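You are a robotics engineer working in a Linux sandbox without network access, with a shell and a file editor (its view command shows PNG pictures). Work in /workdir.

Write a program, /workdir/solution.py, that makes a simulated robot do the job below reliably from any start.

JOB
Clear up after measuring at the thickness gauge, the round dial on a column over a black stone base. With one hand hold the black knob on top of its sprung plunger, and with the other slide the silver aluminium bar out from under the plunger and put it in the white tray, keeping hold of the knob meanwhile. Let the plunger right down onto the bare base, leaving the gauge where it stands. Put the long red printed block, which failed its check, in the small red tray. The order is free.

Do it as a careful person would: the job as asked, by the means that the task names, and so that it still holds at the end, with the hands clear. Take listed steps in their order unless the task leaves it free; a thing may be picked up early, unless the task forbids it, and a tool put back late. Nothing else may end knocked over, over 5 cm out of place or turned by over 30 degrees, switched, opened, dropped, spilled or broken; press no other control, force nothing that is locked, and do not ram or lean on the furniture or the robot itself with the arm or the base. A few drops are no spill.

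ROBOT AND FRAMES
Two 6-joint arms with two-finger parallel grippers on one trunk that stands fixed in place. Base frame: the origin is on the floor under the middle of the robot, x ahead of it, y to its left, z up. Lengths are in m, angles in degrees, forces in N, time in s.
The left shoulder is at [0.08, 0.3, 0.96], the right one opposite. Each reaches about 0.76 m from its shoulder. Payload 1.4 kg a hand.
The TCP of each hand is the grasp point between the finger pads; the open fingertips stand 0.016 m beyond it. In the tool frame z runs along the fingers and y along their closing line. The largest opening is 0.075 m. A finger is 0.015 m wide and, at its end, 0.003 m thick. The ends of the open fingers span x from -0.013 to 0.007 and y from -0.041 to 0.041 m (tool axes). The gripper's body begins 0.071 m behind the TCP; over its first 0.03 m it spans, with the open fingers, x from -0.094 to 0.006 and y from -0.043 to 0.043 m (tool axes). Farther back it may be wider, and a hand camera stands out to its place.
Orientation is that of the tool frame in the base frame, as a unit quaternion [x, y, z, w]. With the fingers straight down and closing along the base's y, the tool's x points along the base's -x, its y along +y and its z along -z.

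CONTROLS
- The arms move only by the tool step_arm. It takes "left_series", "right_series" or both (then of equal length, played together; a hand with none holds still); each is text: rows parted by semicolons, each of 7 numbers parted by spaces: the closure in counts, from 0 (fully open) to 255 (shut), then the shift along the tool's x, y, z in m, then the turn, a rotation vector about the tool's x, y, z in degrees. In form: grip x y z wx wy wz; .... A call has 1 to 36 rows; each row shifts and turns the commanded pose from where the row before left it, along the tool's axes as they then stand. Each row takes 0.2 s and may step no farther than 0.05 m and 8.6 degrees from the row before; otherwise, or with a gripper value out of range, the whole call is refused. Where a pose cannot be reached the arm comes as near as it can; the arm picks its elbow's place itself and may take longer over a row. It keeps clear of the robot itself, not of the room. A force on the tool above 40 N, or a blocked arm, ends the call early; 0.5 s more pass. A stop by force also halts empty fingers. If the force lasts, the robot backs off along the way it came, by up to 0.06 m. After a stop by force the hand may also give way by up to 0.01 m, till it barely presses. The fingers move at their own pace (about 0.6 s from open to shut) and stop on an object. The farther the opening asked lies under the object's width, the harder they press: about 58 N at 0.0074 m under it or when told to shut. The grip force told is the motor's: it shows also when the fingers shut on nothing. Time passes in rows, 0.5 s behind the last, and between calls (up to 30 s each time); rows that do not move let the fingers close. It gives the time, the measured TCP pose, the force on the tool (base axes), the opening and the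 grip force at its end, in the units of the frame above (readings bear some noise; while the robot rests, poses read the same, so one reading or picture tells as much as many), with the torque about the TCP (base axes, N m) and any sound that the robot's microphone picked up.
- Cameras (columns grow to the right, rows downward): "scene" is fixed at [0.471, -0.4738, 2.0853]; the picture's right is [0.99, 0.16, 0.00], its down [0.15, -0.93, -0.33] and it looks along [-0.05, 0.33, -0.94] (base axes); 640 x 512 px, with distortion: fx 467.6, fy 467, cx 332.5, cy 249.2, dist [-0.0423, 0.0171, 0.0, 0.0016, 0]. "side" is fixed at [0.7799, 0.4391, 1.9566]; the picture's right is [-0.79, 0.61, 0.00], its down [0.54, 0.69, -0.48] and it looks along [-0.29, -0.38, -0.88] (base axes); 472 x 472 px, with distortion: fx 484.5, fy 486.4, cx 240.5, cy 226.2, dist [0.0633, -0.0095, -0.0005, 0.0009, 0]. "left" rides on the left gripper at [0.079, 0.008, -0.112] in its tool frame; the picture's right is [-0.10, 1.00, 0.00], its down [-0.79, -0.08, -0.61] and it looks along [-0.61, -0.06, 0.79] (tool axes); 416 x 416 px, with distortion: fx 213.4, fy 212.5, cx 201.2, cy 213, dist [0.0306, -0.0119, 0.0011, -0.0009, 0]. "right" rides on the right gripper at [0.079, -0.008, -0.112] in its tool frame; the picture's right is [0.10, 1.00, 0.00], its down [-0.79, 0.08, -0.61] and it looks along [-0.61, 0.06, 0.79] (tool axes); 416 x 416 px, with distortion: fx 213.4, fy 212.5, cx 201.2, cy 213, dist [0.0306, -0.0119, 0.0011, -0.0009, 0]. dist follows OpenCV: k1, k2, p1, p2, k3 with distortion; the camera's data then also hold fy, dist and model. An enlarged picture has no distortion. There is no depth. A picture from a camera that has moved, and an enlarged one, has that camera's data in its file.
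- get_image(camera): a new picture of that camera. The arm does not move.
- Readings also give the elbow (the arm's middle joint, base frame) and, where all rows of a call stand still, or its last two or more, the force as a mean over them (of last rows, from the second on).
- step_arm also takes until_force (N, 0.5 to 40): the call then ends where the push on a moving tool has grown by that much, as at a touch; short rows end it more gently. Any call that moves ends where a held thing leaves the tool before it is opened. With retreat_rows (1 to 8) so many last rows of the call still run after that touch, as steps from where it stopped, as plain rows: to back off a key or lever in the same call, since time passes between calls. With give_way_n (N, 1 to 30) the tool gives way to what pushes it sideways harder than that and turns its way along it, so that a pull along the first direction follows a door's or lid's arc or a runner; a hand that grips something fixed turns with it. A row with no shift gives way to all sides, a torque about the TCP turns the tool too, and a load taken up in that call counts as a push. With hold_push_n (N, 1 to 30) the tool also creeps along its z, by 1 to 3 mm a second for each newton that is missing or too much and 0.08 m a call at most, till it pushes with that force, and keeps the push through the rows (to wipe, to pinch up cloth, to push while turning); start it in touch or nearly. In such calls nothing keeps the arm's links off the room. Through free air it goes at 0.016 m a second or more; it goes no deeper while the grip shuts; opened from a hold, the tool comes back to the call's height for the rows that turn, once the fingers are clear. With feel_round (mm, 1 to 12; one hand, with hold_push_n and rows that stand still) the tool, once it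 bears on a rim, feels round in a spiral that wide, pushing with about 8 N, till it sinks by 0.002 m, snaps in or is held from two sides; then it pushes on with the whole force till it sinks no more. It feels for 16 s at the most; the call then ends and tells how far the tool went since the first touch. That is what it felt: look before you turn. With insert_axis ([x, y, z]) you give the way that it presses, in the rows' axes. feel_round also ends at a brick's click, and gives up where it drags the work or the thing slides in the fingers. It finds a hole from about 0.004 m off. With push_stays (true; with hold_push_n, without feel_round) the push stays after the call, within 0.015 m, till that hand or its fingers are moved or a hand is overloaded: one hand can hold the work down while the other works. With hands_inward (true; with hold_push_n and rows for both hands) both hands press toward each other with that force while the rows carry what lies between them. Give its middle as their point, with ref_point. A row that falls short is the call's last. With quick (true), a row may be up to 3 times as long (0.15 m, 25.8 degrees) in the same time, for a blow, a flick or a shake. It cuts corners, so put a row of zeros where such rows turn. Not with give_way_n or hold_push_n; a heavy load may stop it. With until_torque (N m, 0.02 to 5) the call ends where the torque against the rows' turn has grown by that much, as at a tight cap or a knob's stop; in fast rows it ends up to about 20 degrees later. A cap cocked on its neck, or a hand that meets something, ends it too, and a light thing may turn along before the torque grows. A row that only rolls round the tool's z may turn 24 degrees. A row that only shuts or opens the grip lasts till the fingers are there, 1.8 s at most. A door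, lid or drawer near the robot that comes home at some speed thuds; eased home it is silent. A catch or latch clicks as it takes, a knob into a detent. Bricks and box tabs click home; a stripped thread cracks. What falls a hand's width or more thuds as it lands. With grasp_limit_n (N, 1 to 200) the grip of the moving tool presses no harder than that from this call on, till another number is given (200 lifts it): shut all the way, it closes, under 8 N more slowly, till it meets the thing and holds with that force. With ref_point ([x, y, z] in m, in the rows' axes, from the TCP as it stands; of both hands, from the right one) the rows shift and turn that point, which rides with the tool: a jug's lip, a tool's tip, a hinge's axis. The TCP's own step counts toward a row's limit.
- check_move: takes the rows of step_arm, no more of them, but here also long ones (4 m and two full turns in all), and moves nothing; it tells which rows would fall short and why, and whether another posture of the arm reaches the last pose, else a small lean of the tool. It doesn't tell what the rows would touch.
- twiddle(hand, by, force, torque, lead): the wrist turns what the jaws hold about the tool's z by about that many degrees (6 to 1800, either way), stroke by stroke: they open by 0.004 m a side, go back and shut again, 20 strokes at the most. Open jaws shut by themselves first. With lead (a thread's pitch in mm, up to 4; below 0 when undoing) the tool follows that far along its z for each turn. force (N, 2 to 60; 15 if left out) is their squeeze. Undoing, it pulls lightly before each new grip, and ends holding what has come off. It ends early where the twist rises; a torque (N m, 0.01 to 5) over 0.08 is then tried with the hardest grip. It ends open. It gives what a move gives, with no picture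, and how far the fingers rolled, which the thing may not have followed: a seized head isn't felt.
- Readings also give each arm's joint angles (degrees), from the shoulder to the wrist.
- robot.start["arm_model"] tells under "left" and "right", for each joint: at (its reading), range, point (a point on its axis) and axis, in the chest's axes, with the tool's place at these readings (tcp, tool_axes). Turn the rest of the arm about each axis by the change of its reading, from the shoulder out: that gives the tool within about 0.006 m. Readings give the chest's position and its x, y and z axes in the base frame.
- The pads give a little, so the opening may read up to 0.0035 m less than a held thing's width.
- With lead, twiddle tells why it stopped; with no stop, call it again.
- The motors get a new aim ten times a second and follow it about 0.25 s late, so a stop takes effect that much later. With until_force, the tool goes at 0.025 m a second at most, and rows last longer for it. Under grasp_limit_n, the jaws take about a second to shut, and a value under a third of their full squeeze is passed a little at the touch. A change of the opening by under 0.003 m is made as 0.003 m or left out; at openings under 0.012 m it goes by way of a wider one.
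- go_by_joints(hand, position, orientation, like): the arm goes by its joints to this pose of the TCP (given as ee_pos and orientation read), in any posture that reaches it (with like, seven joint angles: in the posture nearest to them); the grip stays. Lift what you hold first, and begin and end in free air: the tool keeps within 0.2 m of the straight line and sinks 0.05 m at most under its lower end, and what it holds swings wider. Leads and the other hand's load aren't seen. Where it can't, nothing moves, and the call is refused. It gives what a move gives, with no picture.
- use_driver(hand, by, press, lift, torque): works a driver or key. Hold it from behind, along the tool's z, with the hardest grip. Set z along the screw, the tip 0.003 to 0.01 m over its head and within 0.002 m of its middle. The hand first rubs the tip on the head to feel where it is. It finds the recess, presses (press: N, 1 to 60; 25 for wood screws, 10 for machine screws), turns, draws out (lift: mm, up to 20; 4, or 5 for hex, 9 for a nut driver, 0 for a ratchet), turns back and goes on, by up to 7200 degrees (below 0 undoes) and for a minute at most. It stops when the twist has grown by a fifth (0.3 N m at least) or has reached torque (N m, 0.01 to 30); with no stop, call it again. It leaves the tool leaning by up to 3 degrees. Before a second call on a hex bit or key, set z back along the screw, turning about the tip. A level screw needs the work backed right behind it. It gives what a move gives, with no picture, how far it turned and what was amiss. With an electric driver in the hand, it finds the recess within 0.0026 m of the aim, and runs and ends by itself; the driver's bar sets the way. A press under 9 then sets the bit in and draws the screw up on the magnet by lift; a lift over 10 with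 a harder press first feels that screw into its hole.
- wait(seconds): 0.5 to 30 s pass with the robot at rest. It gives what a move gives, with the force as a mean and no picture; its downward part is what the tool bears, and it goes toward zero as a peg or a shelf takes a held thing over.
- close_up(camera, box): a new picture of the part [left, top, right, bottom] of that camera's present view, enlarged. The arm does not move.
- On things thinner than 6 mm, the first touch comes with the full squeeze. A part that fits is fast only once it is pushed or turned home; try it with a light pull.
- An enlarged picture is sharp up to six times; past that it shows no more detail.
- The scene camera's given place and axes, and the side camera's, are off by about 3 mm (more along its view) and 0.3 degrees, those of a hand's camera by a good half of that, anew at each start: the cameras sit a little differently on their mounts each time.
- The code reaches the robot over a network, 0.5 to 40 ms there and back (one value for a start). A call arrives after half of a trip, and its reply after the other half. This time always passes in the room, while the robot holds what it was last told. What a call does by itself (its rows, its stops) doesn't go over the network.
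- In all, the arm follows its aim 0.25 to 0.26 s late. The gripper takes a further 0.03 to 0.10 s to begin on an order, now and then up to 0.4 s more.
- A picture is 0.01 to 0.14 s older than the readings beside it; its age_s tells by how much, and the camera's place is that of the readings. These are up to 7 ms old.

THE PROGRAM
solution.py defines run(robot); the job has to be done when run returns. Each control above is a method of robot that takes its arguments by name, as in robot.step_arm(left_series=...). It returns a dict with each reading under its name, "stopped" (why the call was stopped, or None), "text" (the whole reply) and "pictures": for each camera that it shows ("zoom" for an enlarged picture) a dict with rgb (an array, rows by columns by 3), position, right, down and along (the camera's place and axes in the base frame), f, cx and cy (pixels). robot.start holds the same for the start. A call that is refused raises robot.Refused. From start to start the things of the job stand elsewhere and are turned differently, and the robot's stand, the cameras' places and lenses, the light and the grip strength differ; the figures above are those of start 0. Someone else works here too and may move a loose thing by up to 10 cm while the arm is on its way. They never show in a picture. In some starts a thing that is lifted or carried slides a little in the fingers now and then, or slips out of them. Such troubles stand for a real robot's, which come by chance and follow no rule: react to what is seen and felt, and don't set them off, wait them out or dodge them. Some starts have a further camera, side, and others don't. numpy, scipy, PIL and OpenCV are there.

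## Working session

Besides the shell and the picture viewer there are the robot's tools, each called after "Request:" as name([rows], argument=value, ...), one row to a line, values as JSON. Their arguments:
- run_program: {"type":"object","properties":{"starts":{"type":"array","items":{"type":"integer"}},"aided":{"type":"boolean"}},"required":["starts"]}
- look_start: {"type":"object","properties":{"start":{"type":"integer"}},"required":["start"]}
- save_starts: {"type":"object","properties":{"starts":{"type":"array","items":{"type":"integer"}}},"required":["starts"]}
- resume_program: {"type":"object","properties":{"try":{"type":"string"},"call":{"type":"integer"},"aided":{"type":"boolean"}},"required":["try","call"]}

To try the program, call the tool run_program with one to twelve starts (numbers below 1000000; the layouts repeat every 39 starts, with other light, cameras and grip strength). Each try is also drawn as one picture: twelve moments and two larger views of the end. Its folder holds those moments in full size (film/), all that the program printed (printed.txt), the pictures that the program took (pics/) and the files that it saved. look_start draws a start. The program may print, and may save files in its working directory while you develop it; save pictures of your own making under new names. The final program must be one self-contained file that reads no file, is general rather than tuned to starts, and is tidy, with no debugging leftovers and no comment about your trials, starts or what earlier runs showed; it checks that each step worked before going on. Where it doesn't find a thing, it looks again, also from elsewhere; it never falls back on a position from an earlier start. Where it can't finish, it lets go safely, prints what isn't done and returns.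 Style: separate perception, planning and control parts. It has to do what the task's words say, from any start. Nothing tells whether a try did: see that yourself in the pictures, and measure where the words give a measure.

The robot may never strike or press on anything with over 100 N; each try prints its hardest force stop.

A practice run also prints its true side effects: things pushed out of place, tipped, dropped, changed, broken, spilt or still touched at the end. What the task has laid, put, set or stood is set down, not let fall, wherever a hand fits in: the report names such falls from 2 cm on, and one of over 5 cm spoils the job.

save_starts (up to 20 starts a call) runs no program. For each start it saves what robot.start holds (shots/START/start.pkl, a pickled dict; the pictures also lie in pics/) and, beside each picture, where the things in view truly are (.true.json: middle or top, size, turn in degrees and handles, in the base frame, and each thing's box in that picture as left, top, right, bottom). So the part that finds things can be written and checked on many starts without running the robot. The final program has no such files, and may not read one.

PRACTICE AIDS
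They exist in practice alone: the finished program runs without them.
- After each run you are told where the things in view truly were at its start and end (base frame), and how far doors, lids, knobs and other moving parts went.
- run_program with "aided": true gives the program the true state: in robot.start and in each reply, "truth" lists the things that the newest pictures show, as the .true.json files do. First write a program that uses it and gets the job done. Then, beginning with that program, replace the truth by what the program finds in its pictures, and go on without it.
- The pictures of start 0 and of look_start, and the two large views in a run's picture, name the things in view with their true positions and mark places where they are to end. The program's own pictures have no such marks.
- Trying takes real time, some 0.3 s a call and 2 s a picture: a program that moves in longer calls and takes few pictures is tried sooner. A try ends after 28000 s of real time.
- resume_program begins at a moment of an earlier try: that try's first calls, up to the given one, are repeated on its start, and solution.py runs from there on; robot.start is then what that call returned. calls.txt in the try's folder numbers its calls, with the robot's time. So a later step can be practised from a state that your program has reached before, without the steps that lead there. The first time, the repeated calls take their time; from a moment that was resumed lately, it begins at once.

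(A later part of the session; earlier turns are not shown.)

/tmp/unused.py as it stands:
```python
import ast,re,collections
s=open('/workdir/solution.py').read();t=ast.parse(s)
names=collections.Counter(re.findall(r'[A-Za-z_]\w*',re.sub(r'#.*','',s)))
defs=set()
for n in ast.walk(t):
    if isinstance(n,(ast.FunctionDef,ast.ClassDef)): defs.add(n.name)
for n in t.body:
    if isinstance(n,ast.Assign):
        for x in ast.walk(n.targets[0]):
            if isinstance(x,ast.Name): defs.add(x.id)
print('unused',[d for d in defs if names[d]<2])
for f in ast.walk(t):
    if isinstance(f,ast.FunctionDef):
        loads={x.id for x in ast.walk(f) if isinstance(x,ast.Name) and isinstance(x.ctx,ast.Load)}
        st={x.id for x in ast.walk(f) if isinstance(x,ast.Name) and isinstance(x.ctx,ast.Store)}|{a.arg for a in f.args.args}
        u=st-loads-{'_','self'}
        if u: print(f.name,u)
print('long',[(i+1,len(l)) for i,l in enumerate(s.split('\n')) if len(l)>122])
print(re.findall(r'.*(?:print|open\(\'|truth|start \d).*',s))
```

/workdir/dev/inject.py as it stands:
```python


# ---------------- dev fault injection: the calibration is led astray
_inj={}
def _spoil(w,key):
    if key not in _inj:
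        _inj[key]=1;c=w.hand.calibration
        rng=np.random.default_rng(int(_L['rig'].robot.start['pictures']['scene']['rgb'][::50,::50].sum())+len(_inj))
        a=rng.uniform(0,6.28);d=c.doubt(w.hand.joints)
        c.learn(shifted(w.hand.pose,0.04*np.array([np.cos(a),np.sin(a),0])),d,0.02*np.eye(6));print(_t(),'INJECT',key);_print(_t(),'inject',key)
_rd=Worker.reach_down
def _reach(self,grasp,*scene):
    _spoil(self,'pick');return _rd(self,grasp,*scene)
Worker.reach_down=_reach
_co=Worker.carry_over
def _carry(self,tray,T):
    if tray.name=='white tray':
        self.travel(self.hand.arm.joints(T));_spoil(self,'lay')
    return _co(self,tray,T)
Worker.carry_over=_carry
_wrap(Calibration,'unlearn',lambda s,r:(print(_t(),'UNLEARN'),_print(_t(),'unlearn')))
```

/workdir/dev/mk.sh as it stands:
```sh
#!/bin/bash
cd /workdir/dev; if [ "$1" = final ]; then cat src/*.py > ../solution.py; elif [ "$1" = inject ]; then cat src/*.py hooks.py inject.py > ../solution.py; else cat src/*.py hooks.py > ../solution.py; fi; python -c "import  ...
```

Request:
run_program(starts=[2032,2035,2038,2058,2060,2077], aided=true)

```text
start 2032: the program ran to its end; ended at 370 s after 269 calls; force stops 0; side effects: none; picture: runs/065_start2032/film.png
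truly, at the start (base frame, m): thickness gauge lifting knob middle [0.547, -0.32, 1.087], slid to 0.0195 (shut 0.0, open 0.04); profile offcut middle [0.552, -0.31, 0.91], turned -90.0 degrees; flake tray middle [0.699, -0.152, 0.88], turned -23.0 degrees; rough printed block middle [0.622, -0.587, 0.872], turned 72.0 degrees; red parts tray middle [0.621, -0.712, 0.873], turned 180.0 degrees; thickness gauge middle [0.58, -0.32, 0.975], turned -90.0 degrees; assembly bench swatches drawer middle [0.696, 0.33, 0.745], slid to 0.0 (shut 0.0, open 0.33); thickness gauge power switch middle [0.61, -0.32, 1.037], turned to -12.0 degrees (shut -12.0, open 12.0); flexible printed bumper middle [0.8, 0.27, 0.87]; assembly bench fittings drawer middle [0.696, -0.22, 0.745], slid to 0.0 (shut 0.0, open 0.33)
truly, at the end (base frame, m): thickness gauge lifting knob middle [0.547, -0.32, 1.067], slid to -0.0 (shut 0.0, open 0.04); profile offcut middle [0.695, -0.148, 0.874], turned -80.0 degrees; flake tray middle [0.697, -0.151, 0.88], turned -23.0 degrees; rough printed block middle [0.618, -0.712, 0.876], turned 89.0 degrees; red parts tray middle [0.617, -0.715, 0.873], turned 177.0 degrees; thickness gauge zero button middle [0.53, -0.32, 1.003], slid to -0.0 (shut 0.0, open 0.003); thickness gauge middle [0.58, -0.32, 0.975], turned -90.0 degrees; thickness gauge power switch middle [0.609, -0.32, 1.037], turned to -12.0 degrees (shut -12.0, open 12.0)
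truly, parts that move: thickness gauge lifting knob slides from 0 (shut) to 40 (open) mm: 19.5 at the start, -0 to 31.7 on the way, -0 at the end; assembly bench swatches drawer slides from 0 (shut) to 330 (open) mm: 0 at the start, 0 to 0 on the way, 0 at the end; thickness gauge power switch turns from -12 (shut) to 12 (open) degrees: -12 at the start, -12 to -12 on the way, -12 at the end; assembly bench fittings drawer slides from 0 (shut) to 330 (open) mm: 0 at the start, 0 to 0 on the way, 0 at the end; assembly bench prints drawer slides from 0 (shut) to 330 (open) mm: 0 at the start, 0 to 0 on the way, 0 at the end; cell tester cradle spring contact slides from 0 (shut) to 5 (open) mm: -0 at the start, -0 to -0 on the way, -0 at the end; second printed roller bearing slides from 0 (shut) to 6 (open) mm: 0 at the start, 0 to 0 on the way, 0 at the end; first printed roller bearing slides from 0 (shut) to 6 (open) mm: 0 at the start, 0 to 0 on the way, 0 at the end

start 2035: the program ran to its end; ended at 427 s after 320 calls; force stops 0; side effects: none; picture: runs/065_start2035/film.png
truly, at the start (base frame, m): thickness gauge lifting knob middle [0.497, -0.37, 1.087], slid to 0.0195 (shut 0.0, open 0.04); profile offcut middle [0.502, -0.36, 0.91], turned -90.0 degrees; flake tray middle [0.656, -0.219, 0.88], turned 177.0 degrees; rough printed block middle [0.665, -0.595, 0.872], turned -144.0 degrees; red parts tray middle [0.596, -0.72, 0.873], turned -164.0 degrees; assembly bench swatches drawer middle [0.646, 0.28, 0.745], slid to 0.0 (shut 0.0, open 0.33); flexible printed bumper middle [0.75, 0.32, 0.87]; flexible printed bumper middle [0.75, 0.22, 0.87]; thickness gauge zero button middle [0.48, -0.37, 1.003], slid to -0.0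 (shut 0.0, open 0.003); thickness gauge middle [0.53, -0.37, 0.975], turned -90.0 degrees; printed housing middle [0.79, 0.1, 0.869], turned -90.0 degrees
truly, at the end (base frame, m): thickness gauge lifting knob middle [0.497, -0.37, 1.067], slid to -0.0 (shut 0.0, open 0.04); profile offcut middle [0.657, -0.223, 0.874], turned -52.0 degrees; flake tray middle [0.658, -0.218, 0.88], turned 177.0 degrees; rough printed block middle [0.578, -0.706, 0.876], turned -98.0 degrees; red parts tray middle [0.577, -0.708, 0.873], turned 174.0 degrees; thickness gauge zero button middle [0.48, -0.37, 1.003], slid to -0.0 (shut 0.0, open 0.003); thickness gauge middle [0.53, -0.37, 0.975], turned -90.0 degrees; thickness gauge power switch middle [0.56, -0.37, 1.037], turned to -12.0 degrees (shut -12.0, open 12.0)
truly, parts that move: thickness gauge lifting knob slides from 0 (shut) to 40 (open) mm: 19.5 at the start, -0 to 32.3 on the way, -0 at the end; assembly bench swatches drawer slides from 0 (shut) to 330 (open) mm: 0 at the start, 0 to 0 on the way, 0 at the end; thickness gauge zero button slides from 0 (shut) to 3 (open) mm: -0 at the start, -0 to -0 on the way, -0 at the end; thickness gauge power switch turns from -12 (shut) to 12 (open) degrees: -12 at the start, -12 to -12 on the way, -12 at the end; assembly bench fittings drawer slides from 0 (shut) to 330 (open) mm: 0 at the start, 0 to 0 on the way, 0 at the end; assembly bench prints drawer slides from 0 (shut) to 330 (open) mm: 0 at the start, 0 to 0 on the way, 0 at the end; second printed roller bearing slides from 0 (shut) to 6 (open) mm: 0 at the start, 0 to 0 on the way, 0 at the end; first printed roller bearing slides from 0 (shut) to 6 (open) mm: 0 at the start, 0 to 0 on the way, 0 at the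 end
  31.4 the block or the red tray is out of reach

start 2038: the program ran to its end; ended at 346 s after 234 calls; force stops 0; side effects: none; picture: runs/065_start2038/film.png
truly, at the start (base frame, m): thickness gauge lifting knob middle [0.514, -0.33, 1.087], slid to 0.0195 (shut 0.0, open 0.04); profile offcut middle [0.525, -0.327, 0.91], turned -135.0 degrees; flake tray middle [0.774, -0.243, 0.88], turned -105.0 degrees; rough printed block middle [0.342, -0.53, 0.872], turned -74.0 degrees; red parts tray middle [0.387, -0.694, 0.873], turned 164.0 degrees; thickness gauge zero button middle [0.502, -0.319, 1.003], slid to -0.0 (shut 0.0, open 0.003); thickness gauge middle [0.537, -0.354, 0.975], turned -135.0 degrees; thickness gauge power switch middle [0.558, -0.374, 1.037], turned to -12.0 degrees (shut -12.0, open 12.0); assembly bench fittings drawer middle [0.69, -0.365, 0.745], slid to 0.0 (shut 0.0, open 0.33); printed knob middle [0.587, -0.615, 0.871], turned -135.0 degrees
truly, at the end (base frame, m): thickness gauge lifting knob middle [0.513, -0.33, 1.067], slid to -0.0 (shut 0.0, open 0.04); profile offcut middle [0.757, -0.234, 0.874], turned -170.0 degrees; flake tray middle [0.754, -0.235, 0.88], turned -116.0 degrees; rough printed block middle [0.39, -0.692, 0.876], turned -109.0 degrees; red parts tray middle [0.391, -0.695, 0.873], turned 162.0 degrees; thickness gauge zero button middle [0.502, -0.319, 1.003], slid to -0.0 (shut 0.0, open 0.003); thickness gauge power switch middle [0.558, -0.375, 1.037], turned to -12.0 degrees (shut -12.0, open 12.0); thickness gauge middle [0.537, -0.354, 0.975], turned -135.0 degrees; printed knob middle [0.587, -0.615, 0.871], turned -135.0 degrees; ribbon roll middle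 [0.552, -0.693, 0.881], turned -135.0 degrees; ribbon roll middle [0.488, -0.757, 0.881], turned -135.0 degrees; assembly bench prints drawer middle [0.301, -0.753, 0.745], slid to 0.0 (shut 0.0, open 0.33); battery cell middle [0.392, -0.831, 0.869], turned -135.0 degrees; layer-shifted test cube middle [0.679, -0.596, 0.87], turned -126.0 degrees; unfinished test cube middle [0.658, -0.643, 0.867], turned -117.0 degrees
truly, parts that move: thickness gauge lifting knob slides from 0 (shut) to 40 (open) mm: 19.5 at the start, -0 to 27.4 on the way, -0 at the end; thickness gauge zero button slides from 0 (shut) to 3 (open) mm: -0 at the start, -0 to -0 on the way, -0 at the end; thickness gauge power switch turns from -12 (shut) to 12 (open) degrees: -12 at the start, -12 to -12 on the way, -12 at the end; assembly bench fittings drawer slides from 0 (shut) to 330 (open) mm: 0 at the start, 0 to 0 on the way, 0 at the end; assembly bench prints drawer slides from 0 (shut) to 330 (open) mm: 0 at the start, 0 to 0 on the way, 0 at the end; tag printer print button slides from 0 (shut) to 3 (open) mm: -0 at the start, -0 to -0 on the way, -0 at the end; tag printer power switch turns from -12 (shut) to 12 (open) degrees: -12 at the start, -12 to -12 on the way, -12 at the end; first printed roller bearing slides from 0 (shut) to 6 (open) mm: 0 at the start, 0 to 0 on the way, 0 at the end

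start 2058: the program ran to its end; ended at 324 s after 213 calls; force stops 0; side effects: none; picture: runs/065_start2058/film.png
truly, at the start (base frame, m): thickness gauge lifting knob middle [0.585, -0.26, 1.087], slid to 0.0195 (shut 0.0, open 0.04); profile offcut middle [0.596, -0.257, 0.91], turned -135.0 degrees; flake tray middle [0.779, -0.093, 0.88], turned 83.0 degrees; rough printed block middle [0.528, -0.522, 0.872], turned 133.0 degrees; red parts tray middle [0.31, -0.625, 0.873], turned 171.0 degrees; thickness gauge middle [0.608, -0.283, 0.975], turned -135.0 degrees; thickness gauge zero button middle [0.573, -0.248, 1.003], slid to -0.0 (shut 0.0, open 0.003); thickness gauge power switch middle [0.629, -0.304, 1.037], turned to -12.0 degrees (shut -12.0, open 12.0); printed knob middle [0.658, -0.544, 0.871], turned -135.0 degrees; assembly bench fittings drawer middle [0.761, -0.294, 0.745], slid to 0.0 (shut 0.0, open 0.33); ribbon roll middle [0.622, -0.622, 0.881], turned -135.0 degrees; assembly bench prints drawer middle [0.372, -0.683, 0.745], slid to 0.0 (shut 0.0, open 0.33); printed bracket middle [0.792, -0.41, 0.877], turned -135.0 degrees; layer-shifted test cube middle [0.749, -0.525, 0.87], turned -126.0 degrees; ribbon roll middle [0.559, -0.686, 0.881], turned -135.0 degrees; unfinished test cube middle [0.728, -0.573, 0.867], turned -117.0 degrees
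truly, at the end (base frame, m): thickness gauge lifting knob middle [0.585, -0.259, 1.067], slid to -0.0 (shut 0.0, open 0.04); profile offcut middle [0.782, -0.094, 0.874], turned -152.0 degrees; flake tray middle [0.779, -0.094, 0.88], turned 83.0 degrees; rough printed block middle [0.312, -0.627, 0.876], turned 79.0 degrees; red parts tray middle [0.313, -0.625, 0.873], turned 170.0 degrees; thickness gauge zero button middle [0.573, -0.248, 1.003], slid to -0.0 (shut 0.0, open 0.003); thickness gauge power switch middle [0.629, -0.304, 1.037], turned to -12.0 degrees (shut -12.0, open 12.0); thickness gauge middle [0.608, -0.283, 0.975], turned -135.0 degrees; assembly bench prints drawer middle [0.372, -0.683, 0.745], slid to 0.0 (shut 0.0, open 0.33); ribbon roll middle [0.559, -0.686, 0.881], turned -135.0 degrees; battery cell middle [0.463, -0.76, 0.869], turned -135.0 degrees; ribbon roll middle [0.622, -0.622, 0.881], turned -135.0 degrees; printed knob middle [0.658, -0.544, 0.871], turned -135.0 degrees; battery cell middle [0.4, -0.824, 0.869], turned -135.0 degrees; battery cell middle [0.502, -0.799, 0.869], turned -135.0 degrees
truly, parts that move: thickness gauge lifting knob slides from 0 (shut) to 40 (open) mm: 19.5 at the start, -0 to 30.8 on the way, -0 at the end; thickness gauge zero button slides from 0 (shut) to 3 (open) mm: -0 at the start, -0 to -0 on the way, -0 at the end; thickness gauge power switch turns from -12 (shut) to 12 (open) degrees: -12 at the start, -12 to -12 on the way, -12 at the end; assembly bench fittings drawer slides from 0 (shut) to 330 (open) mm: 0 at the start, 0 to 0 on the way, 0 at the end; assembly bench prints drawer slides from 0 (shut) to 330 (open) mm: 0 at the start, 0 to 0 on the way, 0 at the end; tag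 printer power switch turns from -12 (shut) to 12 (open) degrees: -12 at the start, -12 to -12 on the way, -12 at the end; second printed roller bearing slides from 0 (shut) to 6 (open) mm: 0 at the start, 0 to 0 on the way, 0 at the end; first printed roller bearing slides from 0 (shut) to 6 (open) mm: 0 at the start, 0 to 0 on the way, 0 at the end

start 2060: the program ran to its end; ended at 401 s after 277 calls; force stops 0; side effects: none; picture: runs/065_start2060/film.png
truly, at the start (base frame, m): thickness gauge lifting knob middle [0.547, -0.32, 1.087], slid to 0.0195 (shut 0.0, open 0.04); profile offcut middle [0.552, -0.31, 0.91], turned -90.0 degrees; flake tray middle [0.611, -0.04, 0.88], turned 111.0 degrees; rough printed block middle [0.554, -0.512, 0.872], turned 37.0 degrees; red parts tray middle [0.647, -0.713, 0.873], turned 24.0 degrees; thickness gauge zero button middle [0.53, -0.32, 1.003], slid to -0.0 (shut 0.0, open 0.003); thickness gauge middle [0.58, -0.32, 0.975], turned -90.0 degrees; assembly bench swatches drawer middle [0.696, 0.33, 0.745], slid to 0.0 (shut 0.0, open 0.33); thickness gauge power switch middle [0.61, -0.32, 1.037], turned to -12.0 degrees (shut -12.0, open 12.0); flexible printed bumper middle [0.8, 0.27, 0.87]; flexible printed bumper middle [0.8, 0.37, 0.87]; assembly bench fittings drawer middle [0.696, -0.22, 0.745], slid to 0.0 (shut 0.0, open 0.33)
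truly, at the end (base frame, m): thickness gauge lifting knob middle [0.547, -0.32, 1.067], slid to -0.0 (shut 0.0, open 0.04); profile offcut middle [0.615, -0.042, 0.874], turned -14.0 degrees; flake tray middle [0.611, -0.04, 0.88], turned 111.0 degrees; rough printed block middle [0.619, -0.695, 0.876], turned 92.0 degrees; red parts tray middle [0.62, -0.69, 0.873], turned 2.0 degrees; thickness gauge zero button middle [0.53, -0.32, 1.003], slid to -0.0 (shut 0.0, open 0.003); thickness gauge middle [0.58, -0.32, 0.975], turned -90.0 degrees; thickness gauge power switch middle [0.61, -0.32, 1.037], turned to -12.0 degrees (shut -12.0, open 12.0)
truly, parts that move: thickness gauge lifting knob slides from 0 (shut) to 40 (open) mm: 19.5 at the start, -0 to 33.3 on the way, -0 at the end; thickness gauge zero button slides from 0 (shut) to 3 (open) mm: -0 at the start, -0 to -0 on the way, -0 at the end; assembly bench swatches drawer slides from 0 (shut) to 330 (open) mm: 0 at the start, 0 to 0 on the way, 0 at the end; thickness gauge power switch turns from -12 (shut) to 12 (open) degrees: -12 at the start, -12 to -12 on the way, -12 at the end; assembly bench fittings drawer slides from 0 (shut) to 330 (open) mm: 0 at the start, 0 to 0 on the way, 0 at the end; assembly bench prints drawer slides from 0 (shut) to 330 (open) mm: 0 at the start, 0 to 0 on the way, 0 at the end; cell tester cradle spring contact slides from 0 (shut) to 5 (open) mm: -0 at the start, -0 to -0 on the way, -0 at the end; second printed roller bearing slides from 0 (shut) to 6 (open) mm: 0 at the start, 0 to 0 on the way, 0 at the end
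   6.2 the block or the red tray is out of reach
 100.7 something is in the way of the right hand
 128.5 the block is not where it was

start 2077: the program ran to its end; ended at 348 s after 228 calls; force stops 0; side effects: none; picture: runs/065_start2077/film.png
truly, at the start (base frame, m): thickness gauge lifting knob middle [0.514, -0.33, 1.087], slid to 0.0195 (shut 0.0, open 0.04); profile offcut middle [0.525, -0.327, 0.91], turned -135.0 degrees; flake tray middle [0.774, -0.243, 0.88], turned -105.0 degrees; rough printed block middle [0.342, -0.53, 0.872], turned -74.0 degrees; red parts tray middle [0.387, -0.694, 0.873], turned 164.0 degrees; thickness gauge zero button middle [0.502, -0.319, 1.003], slid to -0.0 (shut 0.0, open 0.003); thickness gauge middle [0.537, -0.354, 0.975], turned -135.0 degrees; thickness gauge power switch middle [0.558, -0.374, 1.037], turned to -12.0 degrees (shut -12.0, open 12.0); assembly bench fittings drawer middle [0.69, -0.365, 0.745], slid to 0.0 (shut 0.0, open 0.33); printed knob middle [0.587, -0.615, 0.871], turned -135.0 degrees
truly, at the end (base frame, m): thickness gauge lifting knob middle [0.514, -0.33, 1.067], slid to -0.0 (shut 0.0, open 0.04); profile offcut middle [0.757, -0.243, 0.874], turned -175.0 degrees; flake tray middle [0.754, -0.244, 0.88], turned -116.0 degrees; rough printed block middle [0.39, -0.697, 0.876], turned -111.0 degrees; red parts tray middle [0.391, -0.696, 0.873], turned 161.0 degrees; thickness gauge zero button middle [0.502, -0.319, 1.003], slid to -0.0 (shut 0.0, open 0.003); thickness gauge power switch middle [0.558, -0.375, 1.037], turned to -12.0 degrees (shut -12.0, open 12.0); thickness gauge middle [0.537, -0.354, 0.975], turned -135.0 degrees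; printed knob middle [0.587, -0.615, 0.871], turned -135.0 degrees; ribbon roll middle [0.552, -0.693, 0.881], turned -135.0 degrees; ribbon roll middle [0.488, -0.757, 0.881], turned -135.0 degrees; assembly bench prints drawer middle [0.301, -0.753, 0.745], slid to 0.0 (shut 0.0, open 0.33); battery cell middle [0.392, -0.831, 0.869], turned -135.0 degrees; layer-shifted test cube middle [0.679, -0.596, 0.87], turned -126.0 degrees; unfinished test cube middle [0.658, -0.643, 0.867], turned -117.0 degrees
truly, parts that move: thickness gauge lifting knob slides from 0 (shut) to 40 (open) mm: 19.5 at the start, -0 to 28.8 on the way, -0 at the end; thickness gauge zero button slides from 0 (shut) to 3 (open) mm: -0 at the start, -0 to -0 on the way, -0 at the end; thickness gauge power switch turns from -12 (shut) to 12 (open) degrees: -12 at the start, -12 to -12 on the way, -12 at the end; assembly bench fittings drawer slides from 0 (shut) to 330 (open) mm: 0 at the start, 0 to 0 on the way, 0 at the end; assembly bench prints drawer slides from 0 (shut) to 330 (open) mm: 0 at the start, 0 to 0 on the way, 0 at the end; tag printer print button slides from 0 (shut) to 3 (open) mm: -0 at the start, -0 to -0 on the way, -0 at the end; first printed roller bearing slides from 0 (shut) to 6 (open) mm: 0 at the start, 0 to 0 on the way, 0 at the end; second printed roller bearing slides from 0 (shut) to 6 (open) mm: 0 at the start, 0 to 0 on the way, 0 at the end
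```

```bash
cd /workdir/dev; ./mk.sh final; python /tmp/unused.py; awk 'length>120' src/*.py; cp /workdir/solution.py final_v23.py; grep -h "hangs#" ../runs/065_*/log.txt; grep -c lift_to ../runs/065_*/log.txt
```

```text
2794 ../solution.py
unused ['__getitem__']
own_edges {'eye'}
hides {'eye'}
own_edges {'eye'}
long []
['    """Whether the middle of a thing is over the footprint of another."""', '    """Poses on the bench at which the picture shows the thing\'s footprint at the given height."""', '            print(f"Not done: {what}, because {setback}.")']
  61.4   hangs#20 False 0.74/202 risen 21 tray z -0.3 pitch 17
 118.8   hangs#35 False 0.81/244 risen 23 tray z 0.1 pitch 22
  57.9   hangs#19 False 0.69/528 risen 20 tray z 0.5 pitch 59
  53.6   hangs#17 False 0.70/573 risen 22 tray z 0.4 pitch 57
 225.8   hangs#57 False 0.73/231 risen 20 tray z -0.4 pitch 23
  51.8   hangs#18 False 0.67/559 risen 22 tray z 1.4 pitch 62
../runs/065_start2032/log.txt:0
../runs/065_start2035/log.txt:0
../runs/065_start2038/log.txt:0
../runs/065_start2058/log.txt:0
../runs/065_start2060/log.txt:0
../runs/065_start2077/log.txt:0
```

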